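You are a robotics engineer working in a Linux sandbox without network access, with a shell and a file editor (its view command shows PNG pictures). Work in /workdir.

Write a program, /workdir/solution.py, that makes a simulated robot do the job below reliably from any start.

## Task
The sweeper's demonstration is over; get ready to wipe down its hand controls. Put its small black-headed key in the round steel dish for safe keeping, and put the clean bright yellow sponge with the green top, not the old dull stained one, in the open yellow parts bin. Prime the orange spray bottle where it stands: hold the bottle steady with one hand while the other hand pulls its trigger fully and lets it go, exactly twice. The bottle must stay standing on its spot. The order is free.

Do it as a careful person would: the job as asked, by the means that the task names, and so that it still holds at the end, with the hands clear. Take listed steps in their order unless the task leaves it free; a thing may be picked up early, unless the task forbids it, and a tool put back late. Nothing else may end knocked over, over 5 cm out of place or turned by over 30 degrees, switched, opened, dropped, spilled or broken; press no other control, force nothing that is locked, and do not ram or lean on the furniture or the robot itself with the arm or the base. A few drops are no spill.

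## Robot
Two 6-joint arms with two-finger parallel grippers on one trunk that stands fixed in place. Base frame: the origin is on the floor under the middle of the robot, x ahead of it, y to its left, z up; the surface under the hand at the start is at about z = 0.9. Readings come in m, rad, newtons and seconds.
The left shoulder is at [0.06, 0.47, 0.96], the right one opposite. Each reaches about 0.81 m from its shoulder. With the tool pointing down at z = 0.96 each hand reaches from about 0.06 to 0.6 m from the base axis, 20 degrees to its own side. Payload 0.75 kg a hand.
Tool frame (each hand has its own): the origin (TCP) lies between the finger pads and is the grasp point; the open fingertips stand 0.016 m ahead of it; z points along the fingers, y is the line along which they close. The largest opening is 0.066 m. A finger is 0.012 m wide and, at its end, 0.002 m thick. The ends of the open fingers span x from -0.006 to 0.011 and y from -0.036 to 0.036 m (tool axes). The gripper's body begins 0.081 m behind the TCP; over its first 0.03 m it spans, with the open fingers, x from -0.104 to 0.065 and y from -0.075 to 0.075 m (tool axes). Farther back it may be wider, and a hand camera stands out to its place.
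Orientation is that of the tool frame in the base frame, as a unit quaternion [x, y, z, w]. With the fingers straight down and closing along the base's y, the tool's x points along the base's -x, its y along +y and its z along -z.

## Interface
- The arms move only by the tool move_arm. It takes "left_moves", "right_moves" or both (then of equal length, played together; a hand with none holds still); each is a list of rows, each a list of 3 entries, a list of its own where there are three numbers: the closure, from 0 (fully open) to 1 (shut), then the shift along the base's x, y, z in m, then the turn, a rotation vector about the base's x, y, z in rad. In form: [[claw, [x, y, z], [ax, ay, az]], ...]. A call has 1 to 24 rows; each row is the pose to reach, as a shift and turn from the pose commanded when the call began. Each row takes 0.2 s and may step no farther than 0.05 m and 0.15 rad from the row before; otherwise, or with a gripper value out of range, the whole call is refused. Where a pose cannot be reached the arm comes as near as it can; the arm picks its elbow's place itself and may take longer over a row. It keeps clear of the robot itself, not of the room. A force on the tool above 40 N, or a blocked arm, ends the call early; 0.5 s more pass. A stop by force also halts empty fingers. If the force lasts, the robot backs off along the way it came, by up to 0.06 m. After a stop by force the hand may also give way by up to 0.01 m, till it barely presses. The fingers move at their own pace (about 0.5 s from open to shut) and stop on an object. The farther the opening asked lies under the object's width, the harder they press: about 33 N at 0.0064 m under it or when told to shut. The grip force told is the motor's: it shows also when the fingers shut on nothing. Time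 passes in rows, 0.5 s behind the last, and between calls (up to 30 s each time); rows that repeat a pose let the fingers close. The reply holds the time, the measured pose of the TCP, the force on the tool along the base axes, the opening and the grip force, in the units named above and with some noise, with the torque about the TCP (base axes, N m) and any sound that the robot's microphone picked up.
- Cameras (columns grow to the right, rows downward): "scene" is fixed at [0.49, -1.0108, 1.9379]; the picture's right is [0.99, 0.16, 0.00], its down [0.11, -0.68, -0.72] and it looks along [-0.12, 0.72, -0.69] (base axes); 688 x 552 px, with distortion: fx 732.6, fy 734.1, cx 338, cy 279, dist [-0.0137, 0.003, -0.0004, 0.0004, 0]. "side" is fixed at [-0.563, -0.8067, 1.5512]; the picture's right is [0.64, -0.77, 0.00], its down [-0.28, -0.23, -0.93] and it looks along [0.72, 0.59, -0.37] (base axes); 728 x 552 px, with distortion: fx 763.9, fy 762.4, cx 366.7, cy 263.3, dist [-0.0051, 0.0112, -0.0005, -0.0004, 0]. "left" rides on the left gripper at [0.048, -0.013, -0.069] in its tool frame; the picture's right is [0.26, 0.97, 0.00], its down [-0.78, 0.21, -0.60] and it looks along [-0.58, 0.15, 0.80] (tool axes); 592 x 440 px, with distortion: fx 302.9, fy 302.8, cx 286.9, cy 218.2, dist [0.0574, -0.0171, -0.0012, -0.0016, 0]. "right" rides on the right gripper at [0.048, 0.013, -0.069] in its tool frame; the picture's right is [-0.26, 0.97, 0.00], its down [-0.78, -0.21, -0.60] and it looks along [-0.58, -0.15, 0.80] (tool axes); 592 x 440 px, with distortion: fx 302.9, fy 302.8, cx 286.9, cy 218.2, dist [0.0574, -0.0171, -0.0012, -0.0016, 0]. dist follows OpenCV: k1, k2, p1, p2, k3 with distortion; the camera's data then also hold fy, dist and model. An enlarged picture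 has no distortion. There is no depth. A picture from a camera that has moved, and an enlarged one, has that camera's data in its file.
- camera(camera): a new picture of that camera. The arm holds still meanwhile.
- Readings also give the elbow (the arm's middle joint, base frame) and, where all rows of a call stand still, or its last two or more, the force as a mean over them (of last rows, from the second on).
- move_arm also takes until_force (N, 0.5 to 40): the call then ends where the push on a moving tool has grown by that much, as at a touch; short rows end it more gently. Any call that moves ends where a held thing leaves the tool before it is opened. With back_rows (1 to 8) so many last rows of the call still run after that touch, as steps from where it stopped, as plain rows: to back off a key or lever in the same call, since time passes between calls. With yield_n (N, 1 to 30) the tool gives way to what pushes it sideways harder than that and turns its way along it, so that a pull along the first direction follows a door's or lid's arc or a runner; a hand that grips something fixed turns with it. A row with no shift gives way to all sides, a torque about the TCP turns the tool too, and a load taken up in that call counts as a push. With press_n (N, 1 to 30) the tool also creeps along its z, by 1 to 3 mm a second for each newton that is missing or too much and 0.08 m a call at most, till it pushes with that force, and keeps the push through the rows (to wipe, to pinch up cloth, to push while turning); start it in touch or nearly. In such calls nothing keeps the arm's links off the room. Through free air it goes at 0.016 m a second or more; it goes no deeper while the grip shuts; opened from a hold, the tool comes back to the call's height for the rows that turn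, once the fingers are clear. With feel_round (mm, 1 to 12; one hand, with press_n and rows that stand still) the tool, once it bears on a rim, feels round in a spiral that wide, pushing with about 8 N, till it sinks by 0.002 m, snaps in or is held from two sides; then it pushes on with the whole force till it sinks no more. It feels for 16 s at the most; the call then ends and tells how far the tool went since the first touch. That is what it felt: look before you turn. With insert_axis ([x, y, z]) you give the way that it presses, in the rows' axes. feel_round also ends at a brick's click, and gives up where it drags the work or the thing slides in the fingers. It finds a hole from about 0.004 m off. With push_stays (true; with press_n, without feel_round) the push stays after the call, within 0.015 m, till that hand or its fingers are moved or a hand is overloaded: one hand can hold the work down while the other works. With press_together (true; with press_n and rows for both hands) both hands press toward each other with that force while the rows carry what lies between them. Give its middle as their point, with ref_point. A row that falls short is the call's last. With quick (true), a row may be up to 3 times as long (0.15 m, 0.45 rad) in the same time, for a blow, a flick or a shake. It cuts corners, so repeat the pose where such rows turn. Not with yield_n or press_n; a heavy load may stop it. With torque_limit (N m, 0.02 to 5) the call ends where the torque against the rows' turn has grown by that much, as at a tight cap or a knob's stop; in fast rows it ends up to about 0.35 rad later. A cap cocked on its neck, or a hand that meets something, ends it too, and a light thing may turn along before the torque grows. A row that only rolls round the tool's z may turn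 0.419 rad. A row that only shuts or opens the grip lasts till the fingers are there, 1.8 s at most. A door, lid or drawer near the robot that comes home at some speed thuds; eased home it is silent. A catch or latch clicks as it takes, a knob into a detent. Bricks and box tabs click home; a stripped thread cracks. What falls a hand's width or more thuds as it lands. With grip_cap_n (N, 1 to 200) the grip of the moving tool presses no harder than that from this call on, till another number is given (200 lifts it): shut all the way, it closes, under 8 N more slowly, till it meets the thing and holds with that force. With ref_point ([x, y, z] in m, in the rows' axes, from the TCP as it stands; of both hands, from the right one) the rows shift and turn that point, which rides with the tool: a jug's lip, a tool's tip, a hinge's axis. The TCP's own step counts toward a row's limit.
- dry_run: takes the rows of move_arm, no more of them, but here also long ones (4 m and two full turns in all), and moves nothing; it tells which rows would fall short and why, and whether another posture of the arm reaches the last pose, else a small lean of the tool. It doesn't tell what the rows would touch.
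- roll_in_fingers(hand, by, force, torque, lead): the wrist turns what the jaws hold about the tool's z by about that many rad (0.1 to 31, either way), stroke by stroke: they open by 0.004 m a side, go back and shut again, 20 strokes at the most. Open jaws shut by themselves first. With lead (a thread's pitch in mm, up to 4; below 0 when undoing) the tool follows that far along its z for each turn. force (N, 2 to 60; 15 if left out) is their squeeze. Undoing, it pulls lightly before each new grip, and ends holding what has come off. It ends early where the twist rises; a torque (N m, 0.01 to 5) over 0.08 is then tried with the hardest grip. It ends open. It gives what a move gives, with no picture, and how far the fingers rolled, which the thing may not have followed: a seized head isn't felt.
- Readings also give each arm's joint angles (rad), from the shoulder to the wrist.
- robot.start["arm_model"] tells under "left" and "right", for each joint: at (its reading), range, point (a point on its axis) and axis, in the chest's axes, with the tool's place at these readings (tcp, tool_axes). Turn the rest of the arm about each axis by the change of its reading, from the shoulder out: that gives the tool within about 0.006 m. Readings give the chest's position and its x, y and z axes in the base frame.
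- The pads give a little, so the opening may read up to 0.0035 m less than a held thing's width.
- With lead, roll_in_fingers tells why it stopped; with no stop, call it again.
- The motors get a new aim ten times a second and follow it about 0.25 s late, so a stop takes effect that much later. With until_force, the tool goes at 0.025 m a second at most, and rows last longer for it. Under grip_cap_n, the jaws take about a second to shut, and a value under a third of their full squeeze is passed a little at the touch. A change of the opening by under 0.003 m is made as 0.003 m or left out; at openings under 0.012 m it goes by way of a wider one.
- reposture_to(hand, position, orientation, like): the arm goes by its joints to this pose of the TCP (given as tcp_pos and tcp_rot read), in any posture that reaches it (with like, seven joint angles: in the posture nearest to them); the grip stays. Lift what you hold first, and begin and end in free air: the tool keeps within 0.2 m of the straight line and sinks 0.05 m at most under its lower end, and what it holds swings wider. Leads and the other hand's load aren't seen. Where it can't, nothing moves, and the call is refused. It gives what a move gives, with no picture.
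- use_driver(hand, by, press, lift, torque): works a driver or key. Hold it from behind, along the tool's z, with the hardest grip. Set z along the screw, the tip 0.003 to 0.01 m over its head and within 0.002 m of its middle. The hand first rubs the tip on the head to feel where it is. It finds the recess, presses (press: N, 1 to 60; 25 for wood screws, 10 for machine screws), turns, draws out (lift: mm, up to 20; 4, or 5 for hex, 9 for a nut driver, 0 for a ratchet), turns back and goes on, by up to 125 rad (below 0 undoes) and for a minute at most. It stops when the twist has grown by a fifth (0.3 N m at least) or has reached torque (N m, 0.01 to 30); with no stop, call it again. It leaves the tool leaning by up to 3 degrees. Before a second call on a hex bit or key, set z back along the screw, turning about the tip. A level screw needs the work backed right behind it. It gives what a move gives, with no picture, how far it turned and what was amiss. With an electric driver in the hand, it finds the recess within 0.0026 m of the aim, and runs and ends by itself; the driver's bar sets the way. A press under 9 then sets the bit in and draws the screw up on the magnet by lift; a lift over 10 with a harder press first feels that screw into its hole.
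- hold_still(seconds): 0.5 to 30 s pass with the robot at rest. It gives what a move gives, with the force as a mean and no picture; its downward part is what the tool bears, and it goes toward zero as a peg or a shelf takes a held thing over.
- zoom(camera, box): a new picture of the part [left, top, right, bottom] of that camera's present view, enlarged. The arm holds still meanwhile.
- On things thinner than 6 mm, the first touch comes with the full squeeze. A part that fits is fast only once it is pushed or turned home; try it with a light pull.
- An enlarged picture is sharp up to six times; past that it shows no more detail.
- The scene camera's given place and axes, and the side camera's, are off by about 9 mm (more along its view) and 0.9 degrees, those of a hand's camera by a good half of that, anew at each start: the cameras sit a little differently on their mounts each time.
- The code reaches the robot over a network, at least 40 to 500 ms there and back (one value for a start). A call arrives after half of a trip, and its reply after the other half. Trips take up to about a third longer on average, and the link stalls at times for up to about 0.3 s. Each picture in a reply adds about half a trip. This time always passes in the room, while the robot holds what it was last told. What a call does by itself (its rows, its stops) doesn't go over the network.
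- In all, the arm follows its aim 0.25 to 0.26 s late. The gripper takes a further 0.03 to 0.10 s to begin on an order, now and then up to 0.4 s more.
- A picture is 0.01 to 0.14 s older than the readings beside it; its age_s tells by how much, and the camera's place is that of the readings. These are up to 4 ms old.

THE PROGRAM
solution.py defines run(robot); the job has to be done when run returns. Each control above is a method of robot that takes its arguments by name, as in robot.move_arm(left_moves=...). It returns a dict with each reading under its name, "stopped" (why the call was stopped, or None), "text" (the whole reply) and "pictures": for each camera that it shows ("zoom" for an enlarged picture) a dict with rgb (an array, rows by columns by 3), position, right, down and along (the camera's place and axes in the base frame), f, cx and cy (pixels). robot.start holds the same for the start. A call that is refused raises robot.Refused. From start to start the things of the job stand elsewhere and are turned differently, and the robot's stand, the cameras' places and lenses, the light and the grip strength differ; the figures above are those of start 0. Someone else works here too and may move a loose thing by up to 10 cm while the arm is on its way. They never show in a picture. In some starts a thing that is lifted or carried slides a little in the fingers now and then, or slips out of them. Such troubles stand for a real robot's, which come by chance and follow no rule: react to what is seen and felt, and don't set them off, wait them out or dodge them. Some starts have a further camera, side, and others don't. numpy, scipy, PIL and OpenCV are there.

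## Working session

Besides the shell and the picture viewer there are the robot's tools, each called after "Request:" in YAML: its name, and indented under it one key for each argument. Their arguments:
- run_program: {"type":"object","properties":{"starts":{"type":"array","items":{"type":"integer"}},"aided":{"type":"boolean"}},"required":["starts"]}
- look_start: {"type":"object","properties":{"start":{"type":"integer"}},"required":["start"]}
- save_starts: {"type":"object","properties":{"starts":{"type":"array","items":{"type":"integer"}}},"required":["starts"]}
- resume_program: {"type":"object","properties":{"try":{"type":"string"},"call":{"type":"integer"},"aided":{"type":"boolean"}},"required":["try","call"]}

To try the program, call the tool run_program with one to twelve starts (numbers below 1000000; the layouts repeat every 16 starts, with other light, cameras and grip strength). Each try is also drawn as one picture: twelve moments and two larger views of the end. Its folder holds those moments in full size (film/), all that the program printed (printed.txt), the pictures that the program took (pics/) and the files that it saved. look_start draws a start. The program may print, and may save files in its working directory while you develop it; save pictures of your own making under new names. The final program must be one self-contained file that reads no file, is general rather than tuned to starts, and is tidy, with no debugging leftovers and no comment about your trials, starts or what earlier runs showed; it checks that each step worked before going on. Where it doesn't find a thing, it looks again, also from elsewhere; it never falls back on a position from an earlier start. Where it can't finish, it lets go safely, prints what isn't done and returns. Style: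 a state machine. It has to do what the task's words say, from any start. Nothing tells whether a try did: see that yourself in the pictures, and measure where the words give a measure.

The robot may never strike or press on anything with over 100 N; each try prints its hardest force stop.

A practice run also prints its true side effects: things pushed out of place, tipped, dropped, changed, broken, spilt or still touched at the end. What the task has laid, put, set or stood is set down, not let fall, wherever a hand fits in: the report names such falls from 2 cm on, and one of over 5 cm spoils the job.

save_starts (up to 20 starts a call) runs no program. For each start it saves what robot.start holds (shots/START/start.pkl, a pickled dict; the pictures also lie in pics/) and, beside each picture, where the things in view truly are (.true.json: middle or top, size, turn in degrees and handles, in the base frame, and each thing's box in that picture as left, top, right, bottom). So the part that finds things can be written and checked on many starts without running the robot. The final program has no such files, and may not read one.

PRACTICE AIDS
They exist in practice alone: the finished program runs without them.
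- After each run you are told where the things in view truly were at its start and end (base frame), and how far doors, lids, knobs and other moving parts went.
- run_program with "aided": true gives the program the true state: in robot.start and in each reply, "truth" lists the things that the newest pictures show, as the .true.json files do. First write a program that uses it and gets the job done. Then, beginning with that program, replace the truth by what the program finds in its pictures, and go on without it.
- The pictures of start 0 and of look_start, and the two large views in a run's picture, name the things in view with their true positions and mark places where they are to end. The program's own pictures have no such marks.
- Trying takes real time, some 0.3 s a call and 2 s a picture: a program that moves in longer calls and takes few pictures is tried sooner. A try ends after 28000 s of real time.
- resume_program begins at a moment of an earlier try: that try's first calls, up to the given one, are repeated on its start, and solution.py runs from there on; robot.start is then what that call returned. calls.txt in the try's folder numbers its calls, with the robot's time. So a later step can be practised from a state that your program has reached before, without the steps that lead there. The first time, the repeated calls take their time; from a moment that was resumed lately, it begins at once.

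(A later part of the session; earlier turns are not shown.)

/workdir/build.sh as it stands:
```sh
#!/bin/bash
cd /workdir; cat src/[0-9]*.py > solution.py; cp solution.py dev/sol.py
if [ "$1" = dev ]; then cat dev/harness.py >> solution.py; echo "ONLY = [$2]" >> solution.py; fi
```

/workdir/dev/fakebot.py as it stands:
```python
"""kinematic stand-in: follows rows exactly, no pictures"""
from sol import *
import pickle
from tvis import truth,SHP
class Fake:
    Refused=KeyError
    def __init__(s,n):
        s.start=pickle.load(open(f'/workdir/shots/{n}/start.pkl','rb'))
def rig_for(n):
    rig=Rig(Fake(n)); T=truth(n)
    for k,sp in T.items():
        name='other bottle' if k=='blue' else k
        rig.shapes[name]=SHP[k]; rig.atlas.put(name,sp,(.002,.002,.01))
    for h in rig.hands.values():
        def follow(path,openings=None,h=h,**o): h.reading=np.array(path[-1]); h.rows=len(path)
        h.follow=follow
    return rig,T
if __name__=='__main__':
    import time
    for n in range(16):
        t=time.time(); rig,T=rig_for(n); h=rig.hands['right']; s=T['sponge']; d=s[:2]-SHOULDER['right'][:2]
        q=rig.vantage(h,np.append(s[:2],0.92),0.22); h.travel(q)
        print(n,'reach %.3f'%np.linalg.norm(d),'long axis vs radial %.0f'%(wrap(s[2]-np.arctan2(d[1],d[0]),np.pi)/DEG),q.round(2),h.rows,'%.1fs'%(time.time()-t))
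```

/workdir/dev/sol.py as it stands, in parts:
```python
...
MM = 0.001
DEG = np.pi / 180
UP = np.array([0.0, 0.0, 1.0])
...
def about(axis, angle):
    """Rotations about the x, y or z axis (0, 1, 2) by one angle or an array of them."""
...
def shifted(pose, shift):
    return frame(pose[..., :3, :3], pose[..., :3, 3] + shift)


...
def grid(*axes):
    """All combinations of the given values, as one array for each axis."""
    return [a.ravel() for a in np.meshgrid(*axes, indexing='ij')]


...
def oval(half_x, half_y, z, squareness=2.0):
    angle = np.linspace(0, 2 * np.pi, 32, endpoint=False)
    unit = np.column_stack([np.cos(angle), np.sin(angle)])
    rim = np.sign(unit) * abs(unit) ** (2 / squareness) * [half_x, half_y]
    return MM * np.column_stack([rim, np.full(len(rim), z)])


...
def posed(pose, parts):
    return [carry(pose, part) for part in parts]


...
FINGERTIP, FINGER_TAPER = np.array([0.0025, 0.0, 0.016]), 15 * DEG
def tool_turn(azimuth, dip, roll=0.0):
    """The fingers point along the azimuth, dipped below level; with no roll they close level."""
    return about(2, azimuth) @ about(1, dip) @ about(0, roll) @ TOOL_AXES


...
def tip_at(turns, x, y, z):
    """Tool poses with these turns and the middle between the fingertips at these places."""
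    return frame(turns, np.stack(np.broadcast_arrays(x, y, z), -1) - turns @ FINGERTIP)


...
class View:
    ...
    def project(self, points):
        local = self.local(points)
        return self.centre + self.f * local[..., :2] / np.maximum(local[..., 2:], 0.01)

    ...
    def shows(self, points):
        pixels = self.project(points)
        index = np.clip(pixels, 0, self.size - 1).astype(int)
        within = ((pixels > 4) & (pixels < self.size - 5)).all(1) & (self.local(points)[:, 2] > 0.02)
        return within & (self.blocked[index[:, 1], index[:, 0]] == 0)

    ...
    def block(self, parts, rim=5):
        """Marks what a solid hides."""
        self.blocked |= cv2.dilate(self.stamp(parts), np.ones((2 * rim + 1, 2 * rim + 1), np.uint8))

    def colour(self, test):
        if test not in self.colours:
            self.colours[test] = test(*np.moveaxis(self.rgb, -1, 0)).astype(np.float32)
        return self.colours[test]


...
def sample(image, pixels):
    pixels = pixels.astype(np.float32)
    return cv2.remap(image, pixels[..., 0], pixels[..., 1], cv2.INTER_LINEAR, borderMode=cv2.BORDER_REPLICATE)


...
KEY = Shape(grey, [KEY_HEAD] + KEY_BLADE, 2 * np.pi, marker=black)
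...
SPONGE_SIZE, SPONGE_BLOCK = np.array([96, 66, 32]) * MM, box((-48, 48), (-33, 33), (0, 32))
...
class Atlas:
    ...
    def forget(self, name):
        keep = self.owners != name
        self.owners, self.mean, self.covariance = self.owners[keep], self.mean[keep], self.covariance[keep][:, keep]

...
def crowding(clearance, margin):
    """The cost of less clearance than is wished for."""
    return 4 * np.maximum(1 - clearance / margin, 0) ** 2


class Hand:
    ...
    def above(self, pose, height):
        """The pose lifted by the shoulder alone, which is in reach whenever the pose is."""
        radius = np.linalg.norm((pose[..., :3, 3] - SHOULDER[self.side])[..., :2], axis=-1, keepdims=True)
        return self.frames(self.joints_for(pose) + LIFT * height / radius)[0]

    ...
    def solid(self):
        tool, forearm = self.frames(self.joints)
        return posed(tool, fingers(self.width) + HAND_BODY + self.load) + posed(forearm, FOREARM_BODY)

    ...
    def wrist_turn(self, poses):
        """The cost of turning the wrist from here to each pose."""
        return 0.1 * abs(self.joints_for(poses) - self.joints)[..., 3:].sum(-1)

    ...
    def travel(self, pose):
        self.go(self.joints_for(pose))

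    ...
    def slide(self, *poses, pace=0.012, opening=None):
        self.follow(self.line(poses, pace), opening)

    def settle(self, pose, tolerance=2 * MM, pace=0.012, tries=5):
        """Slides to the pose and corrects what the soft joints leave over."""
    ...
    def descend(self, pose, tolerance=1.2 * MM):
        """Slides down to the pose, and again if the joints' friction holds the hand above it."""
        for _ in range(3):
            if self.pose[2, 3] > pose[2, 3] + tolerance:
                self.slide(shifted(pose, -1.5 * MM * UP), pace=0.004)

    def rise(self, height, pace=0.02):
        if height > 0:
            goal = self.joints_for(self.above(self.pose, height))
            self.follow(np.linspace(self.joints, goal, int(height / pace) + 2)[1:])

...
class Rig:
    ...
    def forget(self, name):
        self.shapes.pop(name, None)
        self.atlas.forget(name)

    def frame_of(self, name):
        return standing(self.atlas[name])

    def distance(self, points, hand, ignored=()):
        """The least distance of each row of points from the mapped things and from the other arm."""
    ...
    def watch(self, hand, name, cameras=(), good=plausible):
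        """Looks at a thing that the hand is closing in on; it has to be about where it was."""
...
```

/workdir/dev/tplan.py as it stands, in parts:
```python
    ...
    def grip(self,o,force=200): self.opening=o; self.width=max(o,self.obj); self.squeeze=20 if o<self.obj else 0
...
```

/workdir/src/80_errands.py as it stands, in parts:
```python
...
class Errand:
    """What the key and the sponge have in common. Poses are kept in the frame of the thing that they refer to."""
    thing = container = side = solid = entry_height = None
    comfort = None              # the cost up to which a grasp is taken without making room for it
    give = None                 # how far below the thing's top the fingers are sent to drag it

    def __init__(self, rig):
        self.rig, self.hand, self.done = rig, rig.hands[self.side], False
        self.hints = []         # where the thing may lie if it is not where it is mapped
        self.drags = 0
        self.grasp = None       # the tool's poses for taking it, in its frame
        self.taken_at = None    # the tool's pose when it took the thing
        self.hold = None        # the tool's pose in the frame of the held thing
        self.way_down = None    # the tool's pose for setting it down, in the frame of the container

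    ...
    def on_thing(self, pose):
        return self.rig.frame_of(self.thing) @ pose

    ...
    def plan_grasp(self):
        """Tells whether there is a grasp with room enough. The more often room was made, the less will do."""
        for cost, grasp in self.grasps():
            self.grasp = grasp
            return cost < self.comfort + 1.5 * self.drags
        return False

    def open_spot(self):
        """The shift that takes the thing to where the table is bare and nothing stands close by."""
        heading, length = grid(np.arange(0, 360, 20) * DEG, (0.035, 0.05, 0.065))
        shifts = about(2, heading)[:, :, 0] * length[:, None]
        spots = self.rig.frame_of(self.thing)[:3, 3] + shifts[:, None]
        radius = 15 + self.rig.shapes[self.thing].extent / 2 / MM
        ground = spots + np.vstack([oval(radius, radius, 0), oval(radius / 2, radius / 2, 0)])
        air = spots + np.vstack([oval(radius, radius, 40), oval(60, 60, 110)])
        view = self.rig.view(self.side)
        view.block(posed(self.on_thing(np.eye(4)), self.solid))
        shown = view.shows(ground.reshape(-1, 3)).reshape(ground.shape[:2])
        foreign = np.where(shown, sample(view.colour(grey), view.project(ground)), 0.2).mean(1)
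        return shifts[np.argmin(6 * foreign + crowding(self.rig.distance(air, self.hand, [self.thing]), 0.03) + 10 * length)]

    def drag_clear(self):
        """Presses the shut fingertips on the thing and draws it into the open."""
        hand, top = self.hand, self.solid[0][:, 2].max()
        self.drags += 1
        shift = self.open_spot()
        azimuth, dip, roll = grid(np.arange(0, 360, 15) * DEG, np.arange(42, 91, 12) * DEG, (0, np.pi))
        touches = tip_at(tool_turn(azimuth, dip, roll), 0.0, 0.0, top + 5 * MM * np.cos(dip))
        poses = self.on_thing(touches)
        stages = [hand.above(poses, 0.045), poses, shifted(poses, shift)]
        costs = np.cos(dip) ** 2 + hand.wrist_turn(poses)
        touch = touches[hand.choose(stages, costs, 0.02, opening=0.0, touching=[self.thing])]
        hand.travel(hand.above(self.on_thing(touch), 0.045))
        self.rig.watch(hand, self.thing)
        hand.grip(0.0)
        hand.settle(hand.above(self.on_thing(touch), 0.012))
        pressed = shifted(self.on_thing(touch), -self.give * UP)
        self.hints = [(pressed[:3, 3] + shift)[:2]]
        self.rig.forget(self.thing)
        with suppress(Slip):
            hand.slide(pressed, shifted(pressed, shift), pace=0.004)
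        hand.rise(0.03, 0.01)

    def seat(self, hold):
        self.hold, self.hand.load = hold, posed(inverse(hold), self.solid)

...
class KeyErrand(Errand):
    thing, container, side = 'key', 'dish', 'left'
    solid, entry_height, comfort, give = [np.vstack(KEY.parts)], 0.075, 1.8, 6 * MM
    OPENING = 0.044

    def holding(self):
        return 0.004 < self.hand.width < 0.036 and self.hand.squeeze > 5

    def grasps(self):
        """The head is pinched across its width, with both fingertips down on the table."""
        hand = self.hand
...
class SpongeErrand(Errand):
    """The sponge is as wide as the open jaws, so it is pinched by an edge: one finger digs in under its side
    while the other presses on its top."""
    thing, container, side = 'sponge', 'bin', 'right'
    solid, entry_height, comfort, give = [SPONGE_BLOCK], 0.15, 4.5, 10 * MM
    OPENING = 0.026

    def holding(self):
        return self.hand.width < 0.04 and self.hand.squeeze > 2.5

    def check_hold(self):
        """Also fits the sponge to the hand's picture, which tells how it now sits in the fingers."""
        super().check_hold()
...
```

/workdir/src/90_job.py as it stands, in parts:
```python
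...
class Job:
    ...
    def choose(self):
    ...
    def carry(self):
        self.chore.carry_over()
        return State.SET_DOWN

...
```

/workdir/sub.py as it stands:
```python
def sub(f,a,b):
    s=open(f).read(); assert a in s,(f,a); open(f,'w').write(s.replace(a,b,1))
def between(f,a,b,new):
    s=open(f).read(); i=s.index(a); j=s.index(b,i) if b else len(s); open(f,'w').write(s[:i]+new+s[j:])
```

```bash
cd /workdir && for s in 31 6; do awk '/== MAKE_ROOM/{p=1} /== CARRY/{if(p)exit} p' runs/027_start$s/trace.txt | grep -v "bottle\|dish\|  (\?bin\|camera scene\|sponge" | cut -c1-150; done;  awk '/== SET_DOWN Sp/{p=1} /== FIND/{if(p)exit} p' runs/027_start3/trace.txt | cut -c1-150
```

```text
== MAKE_ROOM KeyErrand at call 22, 16 s
  #23 camera left
     plan left cost 0.19 own 0.11 clear [32. 21. 48.] q [-0.59  0.08  1.83  0.19  1.   -0.96] 0.0s
  #24 l 5 rows tcp [0.42  0.262 0.97 ] w 65.9 g 0 F 6 q [-0.59  0.07  1.82  0.16  1.01 -0.94]  
     key 0.88 0.82 56 [-1.5 -0.3 0.1|-0.0 0.0 -1.8] at 0.422 0.270 -91 chi [0]
  #26 camera left
     key 0.76 1.00 243 [0.2 -0.2 -2.4|-0.0 0.0 -0.1] at 0.423 0.270 -89 chi [0]
  #27 l 2 rows tcp [0.42  0.262 0.968] w 0.0 g 26 F 6 q [-0.59  0.07  1.82  0.16  1.   -0.94]  
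  #28 l 3 rows tcp [0.421 0.262 0.938] w 0.0 g 26 F 14 q [-0.6   0.15  1.82  0.18  1.   -0.95]  
     settle miss (tool) [1.6 0.1 2.2]
  #29 l 18 rows tcp [0.385 0.292 0.917] w 0.0 g 26 F 16 q [-0.58  0.06  2.01  0.18  0.94 -0.96]  
  #30 l 1 rows tcp [0.381 0.295 0.917] w 0.0 g 25 F 15 q [-0.58  0.04  2.03  0.18  0.93 -0.96]  
  #31 l 4 rows tcp [0.381 0.295 0.944] w 0.0 g 25 F 12 q [-0.58 -0.04  2.04  0.18  0.93 -0.95]  
  #32 l 2 rows tcp [0.381 0.296 0.944] w 65.9 g 0 F 2 q [-0.58 -0.04  2.04  0.18  0.93 -0.95]  
  #33 l 2 rows tcp [0.382 0.296 0.974] w 65.9 g 0 F 11 q [-0.58 -0.12  2.04  0.18  0.93 -0.95]  
== CHOOSE KeyErrand at call 33, 31 s
== FIND KeyErrand at call 33, 31 s
     plan left cost 0.24 own 0.19 clear [50.] q [-0.24  0.25  1.09 -0.33  1.68 -0.94] 0.0s
  #34 l 8 rows tcp [0.477 0.3   1.123] w 65.9 g 0 F 20 q [-0.24  0.24  1.09 -0.33  1.67 -0.94]  
  #36 camera left
  #37 camera left
     inside False
  #39 zoom scene
     key NEW 0.75 0.68 170 [0.0 0.0 -0.0|0.0 0.0 0.0] at 0.423 0.267 -74 chi [0]
     plan left cost 0.19 own 0.12 clear [50.] q [-0.44  0.09  1.65 -0.16  1.33 -0.94] 0.0s
  #40 l 5 rows tcp [0.403 0.27  1.011] w 65.9 g 0 F 18 q [-0.44  0.08  1.65 -0.18  1.33 -0.93]  
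     key 0.71 0.41 28 [0.7 2.8 -0.0|-0.0 0.0 -0.4] at 0.424 0.270 -74 chi [0]
  #42 camera left
     key 0.99 1.00 221 [2.3 1.1 -2.8|-0.0 0.0 -1.5] at 0.426 0.269 -75 chi [1]
     plan left cost 2.53 own 0.74 clear [ 9.  9. 25.] q [-0.31  0.07  2.12 -0.67  0.65 -1.88] 0.3s
== PICK KeyErrand at call 42, 37 s
  #43 l 2 rows tcp [0.402 0.27  1.011] w 44.0 g 0 F 9 q [-0.44  0.08  1.66 -0.18  1.33 -0.93]  
  #44 l 15 rows tcp [0.422 0.272 0.972] w 44.0 g 0 F 14 q [-0.32 -0.07  2.11 -0.65  0.65 -1.9 ]  
     (key? None in sight 0.10)
  #46 camera left
     key 0.99 1.00 257 [1.0 0.8 1.8|-0.0 0.0 -0.8] at 0.427 0.269 -75 chi [0]
  #47 l 4 rows tcp [0.42  0.276 0.935] w 44.0 g 0 F 6 q [-0.31  0.01  2.12 -0.68  0.65 -1.87]  
     settle miss (tool) [-0.5  0.7  2.1]
  #48 camera left
     key 0.95 1.00 327 [0.6 -0.3 -0.0|0.0 0.0 -0.7] at 0.427 0.268 -75 chi [0]
  #49 l 5 rows tcp [0.42  0.276 0.916] w 44.0 g 0 F 8 q [-0.3   0.06  2.12 -0.69  0.65 -1.85]  
  #50 l 2 rows tcp [0.42  0.276 0.916] w 25.5 g 5 F 7 q [-0.3   0.06  2.12 -0.7   0.65 -1.84]  
  #51 l 2 rows tcp [0.42  0.276 0.916] w 24.6 g 32 F 8 q [-0.3   0.06  2.12 -0.7   0.65 -1.84]  
  #52 l 5 rows tcp [0.422 0.276 0.952] w 24.6 g 32 F 11 q [-0.3  -0.03  2.12 -0.7   0.65 -1.84]  
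== MAKE_ROOM KeyErrand at call 17, 19 s
  #18 camera left
     plan left cost 0.22 own 0.13 clear [26. 18. 48.] q [-0.7   0.38  1.39  0.15  1.13 -0.76] 0.0s
  #19 l 6 rows tcp [0.467 0.159 0.97 ] w 66.0 g 0 F 24 q [-0.7   0.37  1.39  0.14  1.12 -0.77]  
     key 0.88 0.88 64 [-1.9 0.3 0.1|-0.0 -0.0 -1.7] at 0.467 0.165 -91 chi [0]
  #21 camera left
     key 0.68 1.00 226 [2.1 -0.2 -2.2|0.1 0.0 -2.9] at 0.470 0.164 -93 chi [2]
  #22 l 2 rows tcp [0.467 0.159 0.97 ] w 0.0 g 26 F 9 q [-0.7   0.37  1.39  0.15  1.12 -0.77]  
  #23 l 3 rows tcp [0.469 0.158 0.939] w 0.0 g 26 F 19 q [-0.7   0.44  1.38  0.15  1.11 -0.76]  
     settle miss (tool) [ 0.5 -0.3  2. ]
  #24 l 18 rows tcp [0.436 0.186 0.924] w 0.0 g 26 F 21 q [-0.7   0.32  1.62  0.15  1.01 -0.77]  
  #25 l 1 rows tcp [0.432 0.19  0.924] w 0.0 g 26 F 20 q [-0.7   0.3   1.64  0.16  1.   -0.78]  
  #26 l 4 rows tcp [0.43  0.19  0.942] w 0.0 g 26 F 15 q [-0.7   0.26  1.65  0.15  1.   -0.78]  
  #27 l 2 rows tcp [0.431 0.19  0.942] w 66.0 g 0 F 19 q [-0.7   0.26  1.65  0.16  1.   -0.78]  
  #28 l 2 rows tcp [0.43  0.191 0.975] w 66.0 g 0 F 16 q [-0.7   0.19  1.65  0.16  1.   -0.78]  
== CHOOSE KeyErrand at call 28, 39 s
== FIND KeyErrand at call 28, 39 s
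     plan left cost 0.36 own 0.27 clear [50.] q [-0.4   0.2   1.23 -0.31  1.29 -1.44] 0.0s
  #29 l 12 rows tcp [0.494 0.221 1.116] w 66.0 g 0 F 22 q [-0.4   0.19  1.23 -0.31  1.28 -1.45]  
  #31 camera left
  #32 camera left
     inside False
  #34 zoom scene
     key NEW 0.78 1.00 247 [0.0 0.0 -0.0|0.0 0.0 0.0] at 0.436 0.191 -90 chi [0]
     plan left cost 0.19 own 0.14 clear [50.] q [-0.57  0.25  1.42 -0.16  1.39 -0.96] 0.0s
  #35 l 7 rows tcp [0.42  0.198 1.013] w 66.0 g 0 F 6 q [-0.57  0.24  1.42 -0.17  1.37 -0.96]  
     key 0.73 1.00 76 [-0.4 -0.7 -0.0|-0.0 -0.0 -0.4] at 0.435 0.191 -91 chi [0]
  #37 camera left
     key 0.99 1.00 230 [2.8 -0.2 -3.2|-0.0 -0.0 2.3] at 0.438 0.191 -88 chi [2]
     plan left cost 0.41 own 0.10 clear [19. 29. 41.] q [-0.53  0.34  1.63 -0.28  1.04 -1.99] 0.1s
== PICK KeyErrand at call 37, 49 s
  #38 l 2 rows tcp [0.419 0.199 1.01 ] w 44.0 g 0 F 8 q [-0.57  0.24  1.43 -0.17  1.37 -0.96]  
  #39 l 11 rows tcp [0.44  0.19  0.974] w 44.0 g 0 F 21 q [-0.54  0.23  1.61 -0.26  1.04 -2.02]  
     (key? 0.41 1.00 60 in sight 1.00)
  #41 camera left
     key 0.97 1.00 279 [0.4 -0.6 0.5|0.0 0.0 0.5] at 0.438 0.189 -89 chi [0]
  #42 l 4 rows tcp [0.439 0.194 0.938] w 44.0 g 0 F 7 q [-0.53  0.29  1.63 -0.28  1.02 -2.02]  
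     settle miss (tool) [ 0.1 -0.8  3.5]
  #43 camera left
     key 0.98 1.00 378 [0.4 0.1 -0.6|0.0 0.0 -0.1] at 0.437 0.190 -89 chi [0]
  #44 l 6 rows tcp [0.441 0.192 0.917] w 44.0 g 0 F 20 q [-0.53  0.34  1.62 -0.28  1.02 -2.  ]  
  #45 l 2 rows tcp [0.441 0.192 0.917] w 25.5 g 7 F 9 q [-0.53  0.34  1.62 -0.28  1.02 -2.  ]  
  #46 l 2 rows tcp [0.442 0.192 0.917] w 24.9 g 32 F 9 q [-0.53  0.35  1.62 -0.28  1.01 -2.  ]  
  #47 l 5 rows tcp [0.444 0.191 0.954] w 24.9 g 32 F 10 q [-0.53  0.27  1.61 -0.29  1.02 -1.99]  
== SET_DOWN SpongeErrand at call 84, 86 s
  #85 r 8 rows tcp [ 0.525 -0.409  1.019] w 26.2 g 5 F 17 q [ 0.19  0.26  1.38 -0.14  1.33  0.08]  
     settle miss (tool) [-1.   1.9  2.5]
  #86 r 11 rows tcp [ 0.527 -0.405  0.945] w 26.2 g 4 F 10 q [ 0.2   0.39  1.42 -0.14  1.28  0.08]  stopped in row 11 (right hand): the held thing lef
  #87 r 2 rows tcp [ 0.527 -0.404  0.945] w 66.0 g 0 F 5 q [ 0.2   0.39  1.42 -0.14  1.28  0.08]  
  #88 r 4 rows tcp [ 0.527 -0.405  0.979] w 66.0 g 0 F 9 q [ 0.19  0.32  1.42 -0.14  1.28  0.08]  
  #89 camera right
  #90 r 2 rows tcp [ 0.528 -0.405  0.98 ] w 36.1 g 0 F 8 q [ 0.19  0.32  1.42 -0.14  1.28  0.08]  
  #91 camera right
  #92 r 2 rows tcp [ 0.528 -0.405  0.981] w 66.0 g 0 F 13 q [ 0.19  0.32  1.42 -0.14  1.28  0.08]  
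     clings False
  #93 r 2 rows tcp [ 0.527 -0.405  0.981] w 66.0 g 0 F 11 q [ 0.19  0.32  1.42 -0.14  1.28  0.08]  
  #94 r 4 rows tcp [ 0.52  -0.407  1.048] w 66.0 g 0 F 11 q [ 0.19  0.17  1.42 -0.14  1.28  0.08]  
```

View /workdir/runs/027_start6/film.png

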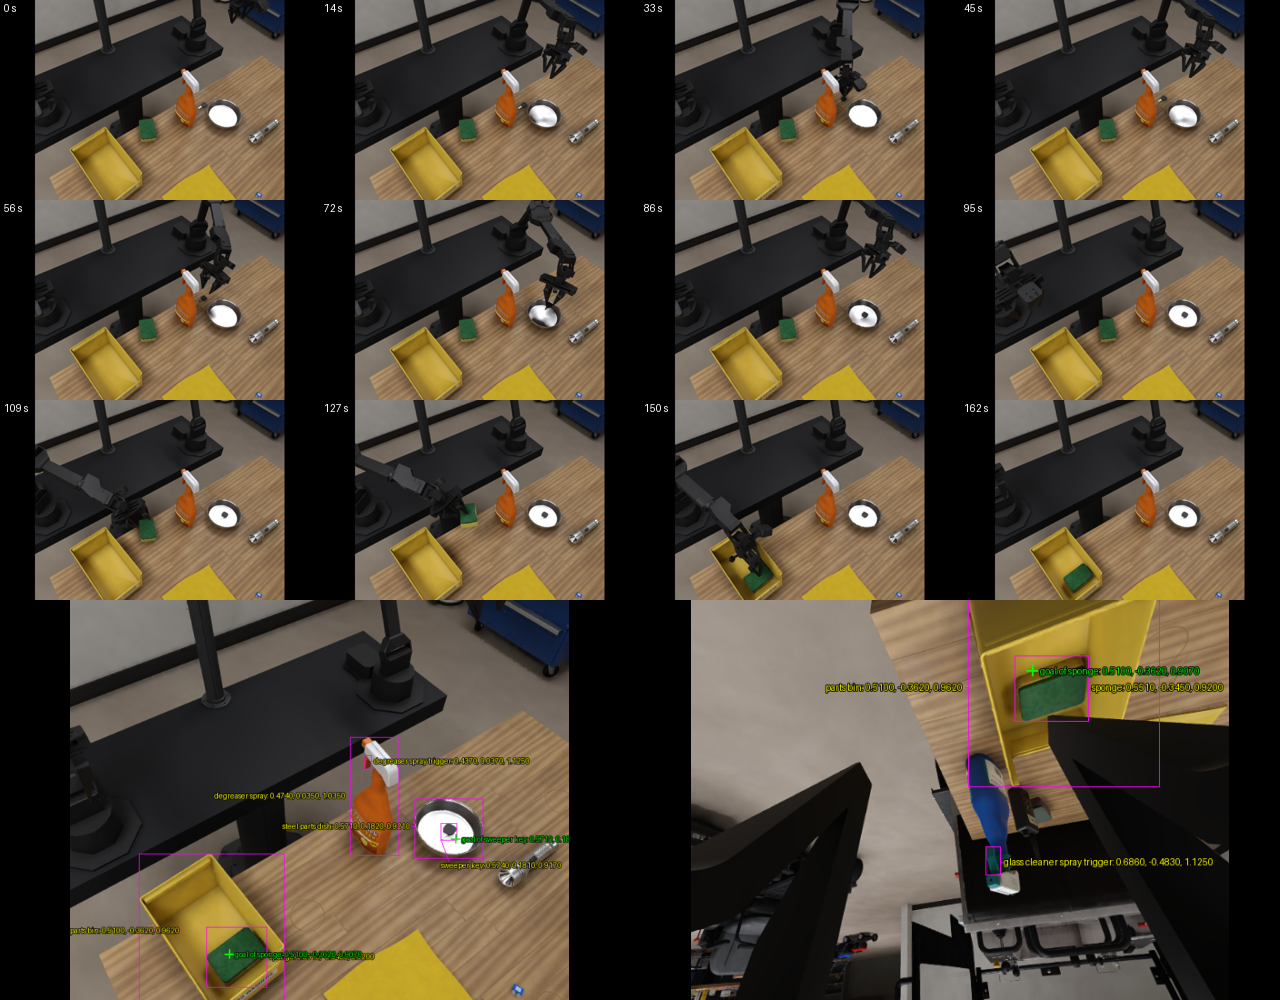

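```bash
cd /workdir && python - <<'EOF'
from sub import *
f='src/80_errands.py'
sub(f,'''    give = None                 # how far below the thing's top the fingers are sent to drag it
''','''    FORK = 0.014                # the opening for raking
''')
sub(f,'''    comfort = None              # the cost''','''    comfort = None              # the cost''')
sub(f,"self.drags = 0","self.rakes = 0")
sub(f,"1.5 * self.drags","self.rakes")
sub(f,"solid, entry_height, comfort, give = [np.vstack(KEY.parts)], 0.075, 1.8, 6 * MM","solid, entry_height, comfort = [np.vstack(KEY.parts)], 0.075, 1.8")
sub(f,"solid, entry_height, comfort, give = [SPONGE_BLOCK], 0.15, 4.5, 10 * MM","solid, entry_height, comfort = [SPONGE_BLOCK], 0.15, 4.5")
between(f,"    def open_spot(self):","    def seat(self, hold):",'''    def crampedness(self, places):
        """The cost of each place for the thing: the table should be bare there, with nothing standing close by."""
        radius = 15 + self.rig.shapes[self.thing].extent / 2 / MM
        ground = places[:, None] + np.vstack([oval(radius, radius, 0), oval(radius / 2, radius / 2, 0)])
        air = places[:, None] + np.vstack([oval(radius, radius, 40), oval(60, 60, 110)])
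        view = self.rig.view(self.side)
        view.block(posed(self.on_thing(np.eye(4)), self.solid))
        shown = view.shows(ground.reshape(-1, 3)).reshape(ground.shape[:2])
        foreign = np.where(shown, sample(view.colour(grey), view.project(ground)), 0.2).mean(1)
        return 6 * foreign + crowding(self.rig.distance(air, self.hand, [self.thing]), 0.03)

    def rake_clear(self):
        """Sets the fingertips down behind the thing and rakes it into the open."""
        hand, corners = self.hand, self.solid[0]
        _, half_width, height = corners.max(0)
        self.rakes += 1
        heading, length, lean, roll = grid(np.arange(0, 360, 15) * DEG, (0.035, 0.05, 0.065), np.arange(-45, 31, 15) * DEG,
                                           (0, np.pi))
        ahead = about(2, heading)[:, :, 0]
        behind = (-ahead @ corners.T).max(1) + 10 * MM + height * np.tan(np.maximum(lean + FINGER_TAPER, 0))
        starts = tip_at(tool_turn(heading, np.pi / 2 + lean, roll), *(-behind * ahead.T[:2]), 5 * MM * abs(np.sin(lean)))
        ends = shifted(starts, ahead * (behind - half_width - 5 * MM + length)[:, None])
        goals = carry(self.rig.frame_of(self.thing), ahead * length[:, None])
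        stages = [hand.above(self.on_thing(starts), height + 0.04), self.on_thing(starts), self.on_thing(ends)]
        costs = self.crampedness(goals) + 10 * length + (lean / 1.2) ** 2 + hand.wrist_turn(stages[1])
        best = hand.choose(stages, costs, 0.02, opening=self.FORK, touching=[self.thing])
        hand.grip(0.036)
        hand.travel(stages[0][best])
        self.rig.watch(hand, self.thing, self.rig.fixed_cameras)
        hand.grip(self.FORK)
        start, end = self.on_thing(starts[best]), self.on_thing(ends[best])
        self.hints = [goals[best, :2]]
        self.rig.forget(self.thing)
        hand.settle(hand.above(start, height + 0.01))
        hand.descend(start)
        with suppress(Slip):
            hand.slide(shifted(end, -2 * MM * UP), pace=0.005)
        hand.rise(height + 0.03, 0.01)

''')
sub('src/90_job.py','drag_clear','rake_clear')
sub('dev/tplan.py','drag_clear','rake_clear'); sub('dev/tplan.py','e.drags','e.rakes')
EOF
./build.sh; python dev/tplan.py 6 15 2>&1 | cut -c1-110; ./build.sh dev 0
```

```text
6 2.8/1.4 c9 e1.48 DRAG [-63. -17.] 0.1/0.0 c34 e1.51 0.4/0.1 c22 e0.84 | 0.4/0.3 c21 e1.80 1.6/0.7 c13 e1.54 
15 3.5/1.8 c9 e1.61 2.5/1.2 c9 e2.00 DRAG [-65.   0.] 0.1/0.0 c50 e1.92 0.1/0.0 c29 e1.19 | 1.5/1.1 c20 e0.80 
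```

Request:
run_program:
  starts: [31,6,15]

```text
start 31: the program ran to its end; ended at 65 s after 63 calls; force stops 0; side effects: none; picture: runs/028_start31/film.png
truly, at the start (base frame, m): sweeper key middle [0.42, 0.249, 0.903], turned -180.0 degrees; steel parts dish middle [0.526, 0.262, 0.921], turned 91.0 degrees; sponge middle [0.423, -0.066, 0.916]; parts bin middle [0.421, -0.291, 0.962], turned 170.0 degrees; degreaser spray middle [0.529, 0.064, 1.035], turned 156.0 degrees; degreaser spray trigger middle [0.563, 0.049, 1.125], turned to -0.0 degrees (shut 0.0, open 20.0); glass cleaner spray trigger middle [0.636, -0.383, 1.125], turned to -0.0 degrees (shut 0.0, open 20.0); glass cleaner spray middle [0.67, -0.37, 1.035], turned 20.0 degrees
truly, at the end (base frame, m): sweeper key middle [0.468, 0.333, 0.917], turned 168.0 degrees; steel parts dish middle [0.47, 0.332, 0.921], turned 96.0 degrees; sponge middle [0.423, -0.066, 0.916]; parts bin middle [0.421, -0.291, 0.962], turned 170.0 degrees; degreaser spray middle [0.529, 0.064, 1.035], turned 156.0 degrees; degreaser spray trigger middle [0.563, 0.049, 1.125], turned to -0.0 degrees (shut 0.0, open 20.0); glass cleaner spray trigger middle [0.636, -0.383, 1.125], turned to -0.0 degrees (shut 0.0, open 20.0); glass cleaner spray middle [0.67, -0.37, 1.035], turned 20.0 degrees
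truly, parts that move: degreaser spray trigger turns from 0 (shut) to 20 (open) degrees: -0 at the start, -0 to -0 on the way, -0 at the end; glass cleaner spray trigger turns from 0 (shut) to 20 (open) degrees: -0 at the start, -0 to -0 on the way, -0 at the end
MAKE_ROOM: the dish has been moved
The job is done.
max force 20 heard []

start 6: the program ran to its end; ended at 123 s after 81 calls; force stops 3, the hardest at 40 N; side effects: none; picture: runs/028_start6/film.png
truly, at the start (base frame, m): sweeper key middle [0.47, 0.149, 0.903], turned -180.0 degrees; steel parts dish middle [0.571, 0.182, 0.921], turned 5.0 degrees; sponge middle [0.439, -0.14, 0.916]; parts bin middle [0.51, -0.362, 0.962], turned 95.0 degrees; degreaser spray middle [0.474, 0.035, 1.035], turned -4.0 degrees; degreaser spray trigger middle [0.437, 0.037, 1.125], turned to -0.0 degrees (shut 0.0, open 20.0); glass cleaner spray trigger middle [0.686, -0.483, 1.125], turned to -0.0 degrees (shut 0.0, open 20.0)
truly, at the end (base frame, m): sweeper key middle [0.58, 0.201, 0.917], turned -150.0 degrees; steel parts dish middle [0.592, 0.188, 0.921], turned 8.0 degrees; sponge middle [0.439, -0.14, 0.916]; parts bin middle [0.51, -0.362, 0.962], turned 95.0 degrees; degreaser spray middle [0.474, 0.035, 1.035], turned -4.0 degrees; degreaser spray trigger middle [0.437, 0.037, 1.125], turned to -0.0 degrees (shut 0.0, open 20.0)
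truly, parts that move: degreaser spray trigger turns from 0 (shut) to 20 (open) degrees: -0 at the start, -0 to -0 on the way, -0 at the end; glass cleaner spray trigger turns from 0 (shut) to 20 (open) degrees: -0 at the start, -0 to -0 on the way, -0 at the end
SET_DOWN: the left hand was stopped in row 4 (left hand): the force on the tool passed its limit at 40 N (the readings are from after the stop); the commanded pose is now the measured one
FIND: the left hand was stopped in row 2 (left hand): the force on the tool passed its limit at 40 N (the readings are from after the stop); the commanded pose is now the measured one
FIND: the left hand was stopped in row 3 (left hand): the force on the tool passed its limit at 40 N (the readings are from after the stop); the commanded pose is now the measured one
Not done: the key is not in the dish
max force 36 heard []

start 15: the program ran to its end; ended at 87 s after 67 calls; force stops 0; side effects: none; picture: runs/028_start15/film.png
truly, at the start (base frame, m): sweeper key middle [0.42, 0.249, 0.903], turned -180.0 degrees; steel parts dish middle [0.526, 0.262, 0.921], turned 91.0 degrees; sponge middle [0.423, -0.066, 0.916]; parts bin middle [0.421, -0.291, 0.962], turned 170.0 degrees; degreaser spray middle [0.529, 0.064, 1.035], turned 156.0 degrees; degreaser spray trigger middle [0.563, 0.049, 1.125], turned to -0.0 degrees (shut 0.0, open 20.0); glass cleaner spray trigger middle [0.636, -0.383, 1.125], turned to -0.0 degrees (shut 0.0, open 20.0); glass cleaner spray middle [0.67, -0.37, 1.035], turned 20.0 degrees
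truly, at the end (base frame, m): sweeper key middle [0.54, 0.192, 0.917], turned -165.0 degrees; steel parts dish middle [0.542, 0.193, 0.921], turned 91.0 degrees; sponge middle [0.423, -0.066, 0.916]; parts bin middle [0.421, -0.291, 0.962], turned 170.0 degrees; degreaser spray middle [0.529, 0.064, 1.035], turned 156.0 degrees; degreaser spray trigger middle [0.563, 0.049, 1.125], turned to -0.0 degrees (shut 0.0, open 20.0); glass cleaner spray trigger middle [0.636, -0.383, 1.125], turned to -0.0 degrees (shut 0.0, open 20.0); glass cleaner spray middle [0.67, -0.37, 1.035], turned 20.0 degrees
truly, parts that move: degreaser spray trigger turns from 0 (shut) to 20 (open) degrees: -0 at the start, -0 to -0 on the way, -0 at the end; glass cleaner spray trigger turns from 0 (shut) to 20 (open) degrees: -0 at the start, -0 to -0 on the way, -0 at the end
MAKE_ROOM: the dish has been moved
The job is done.
max force 23 heard []
```

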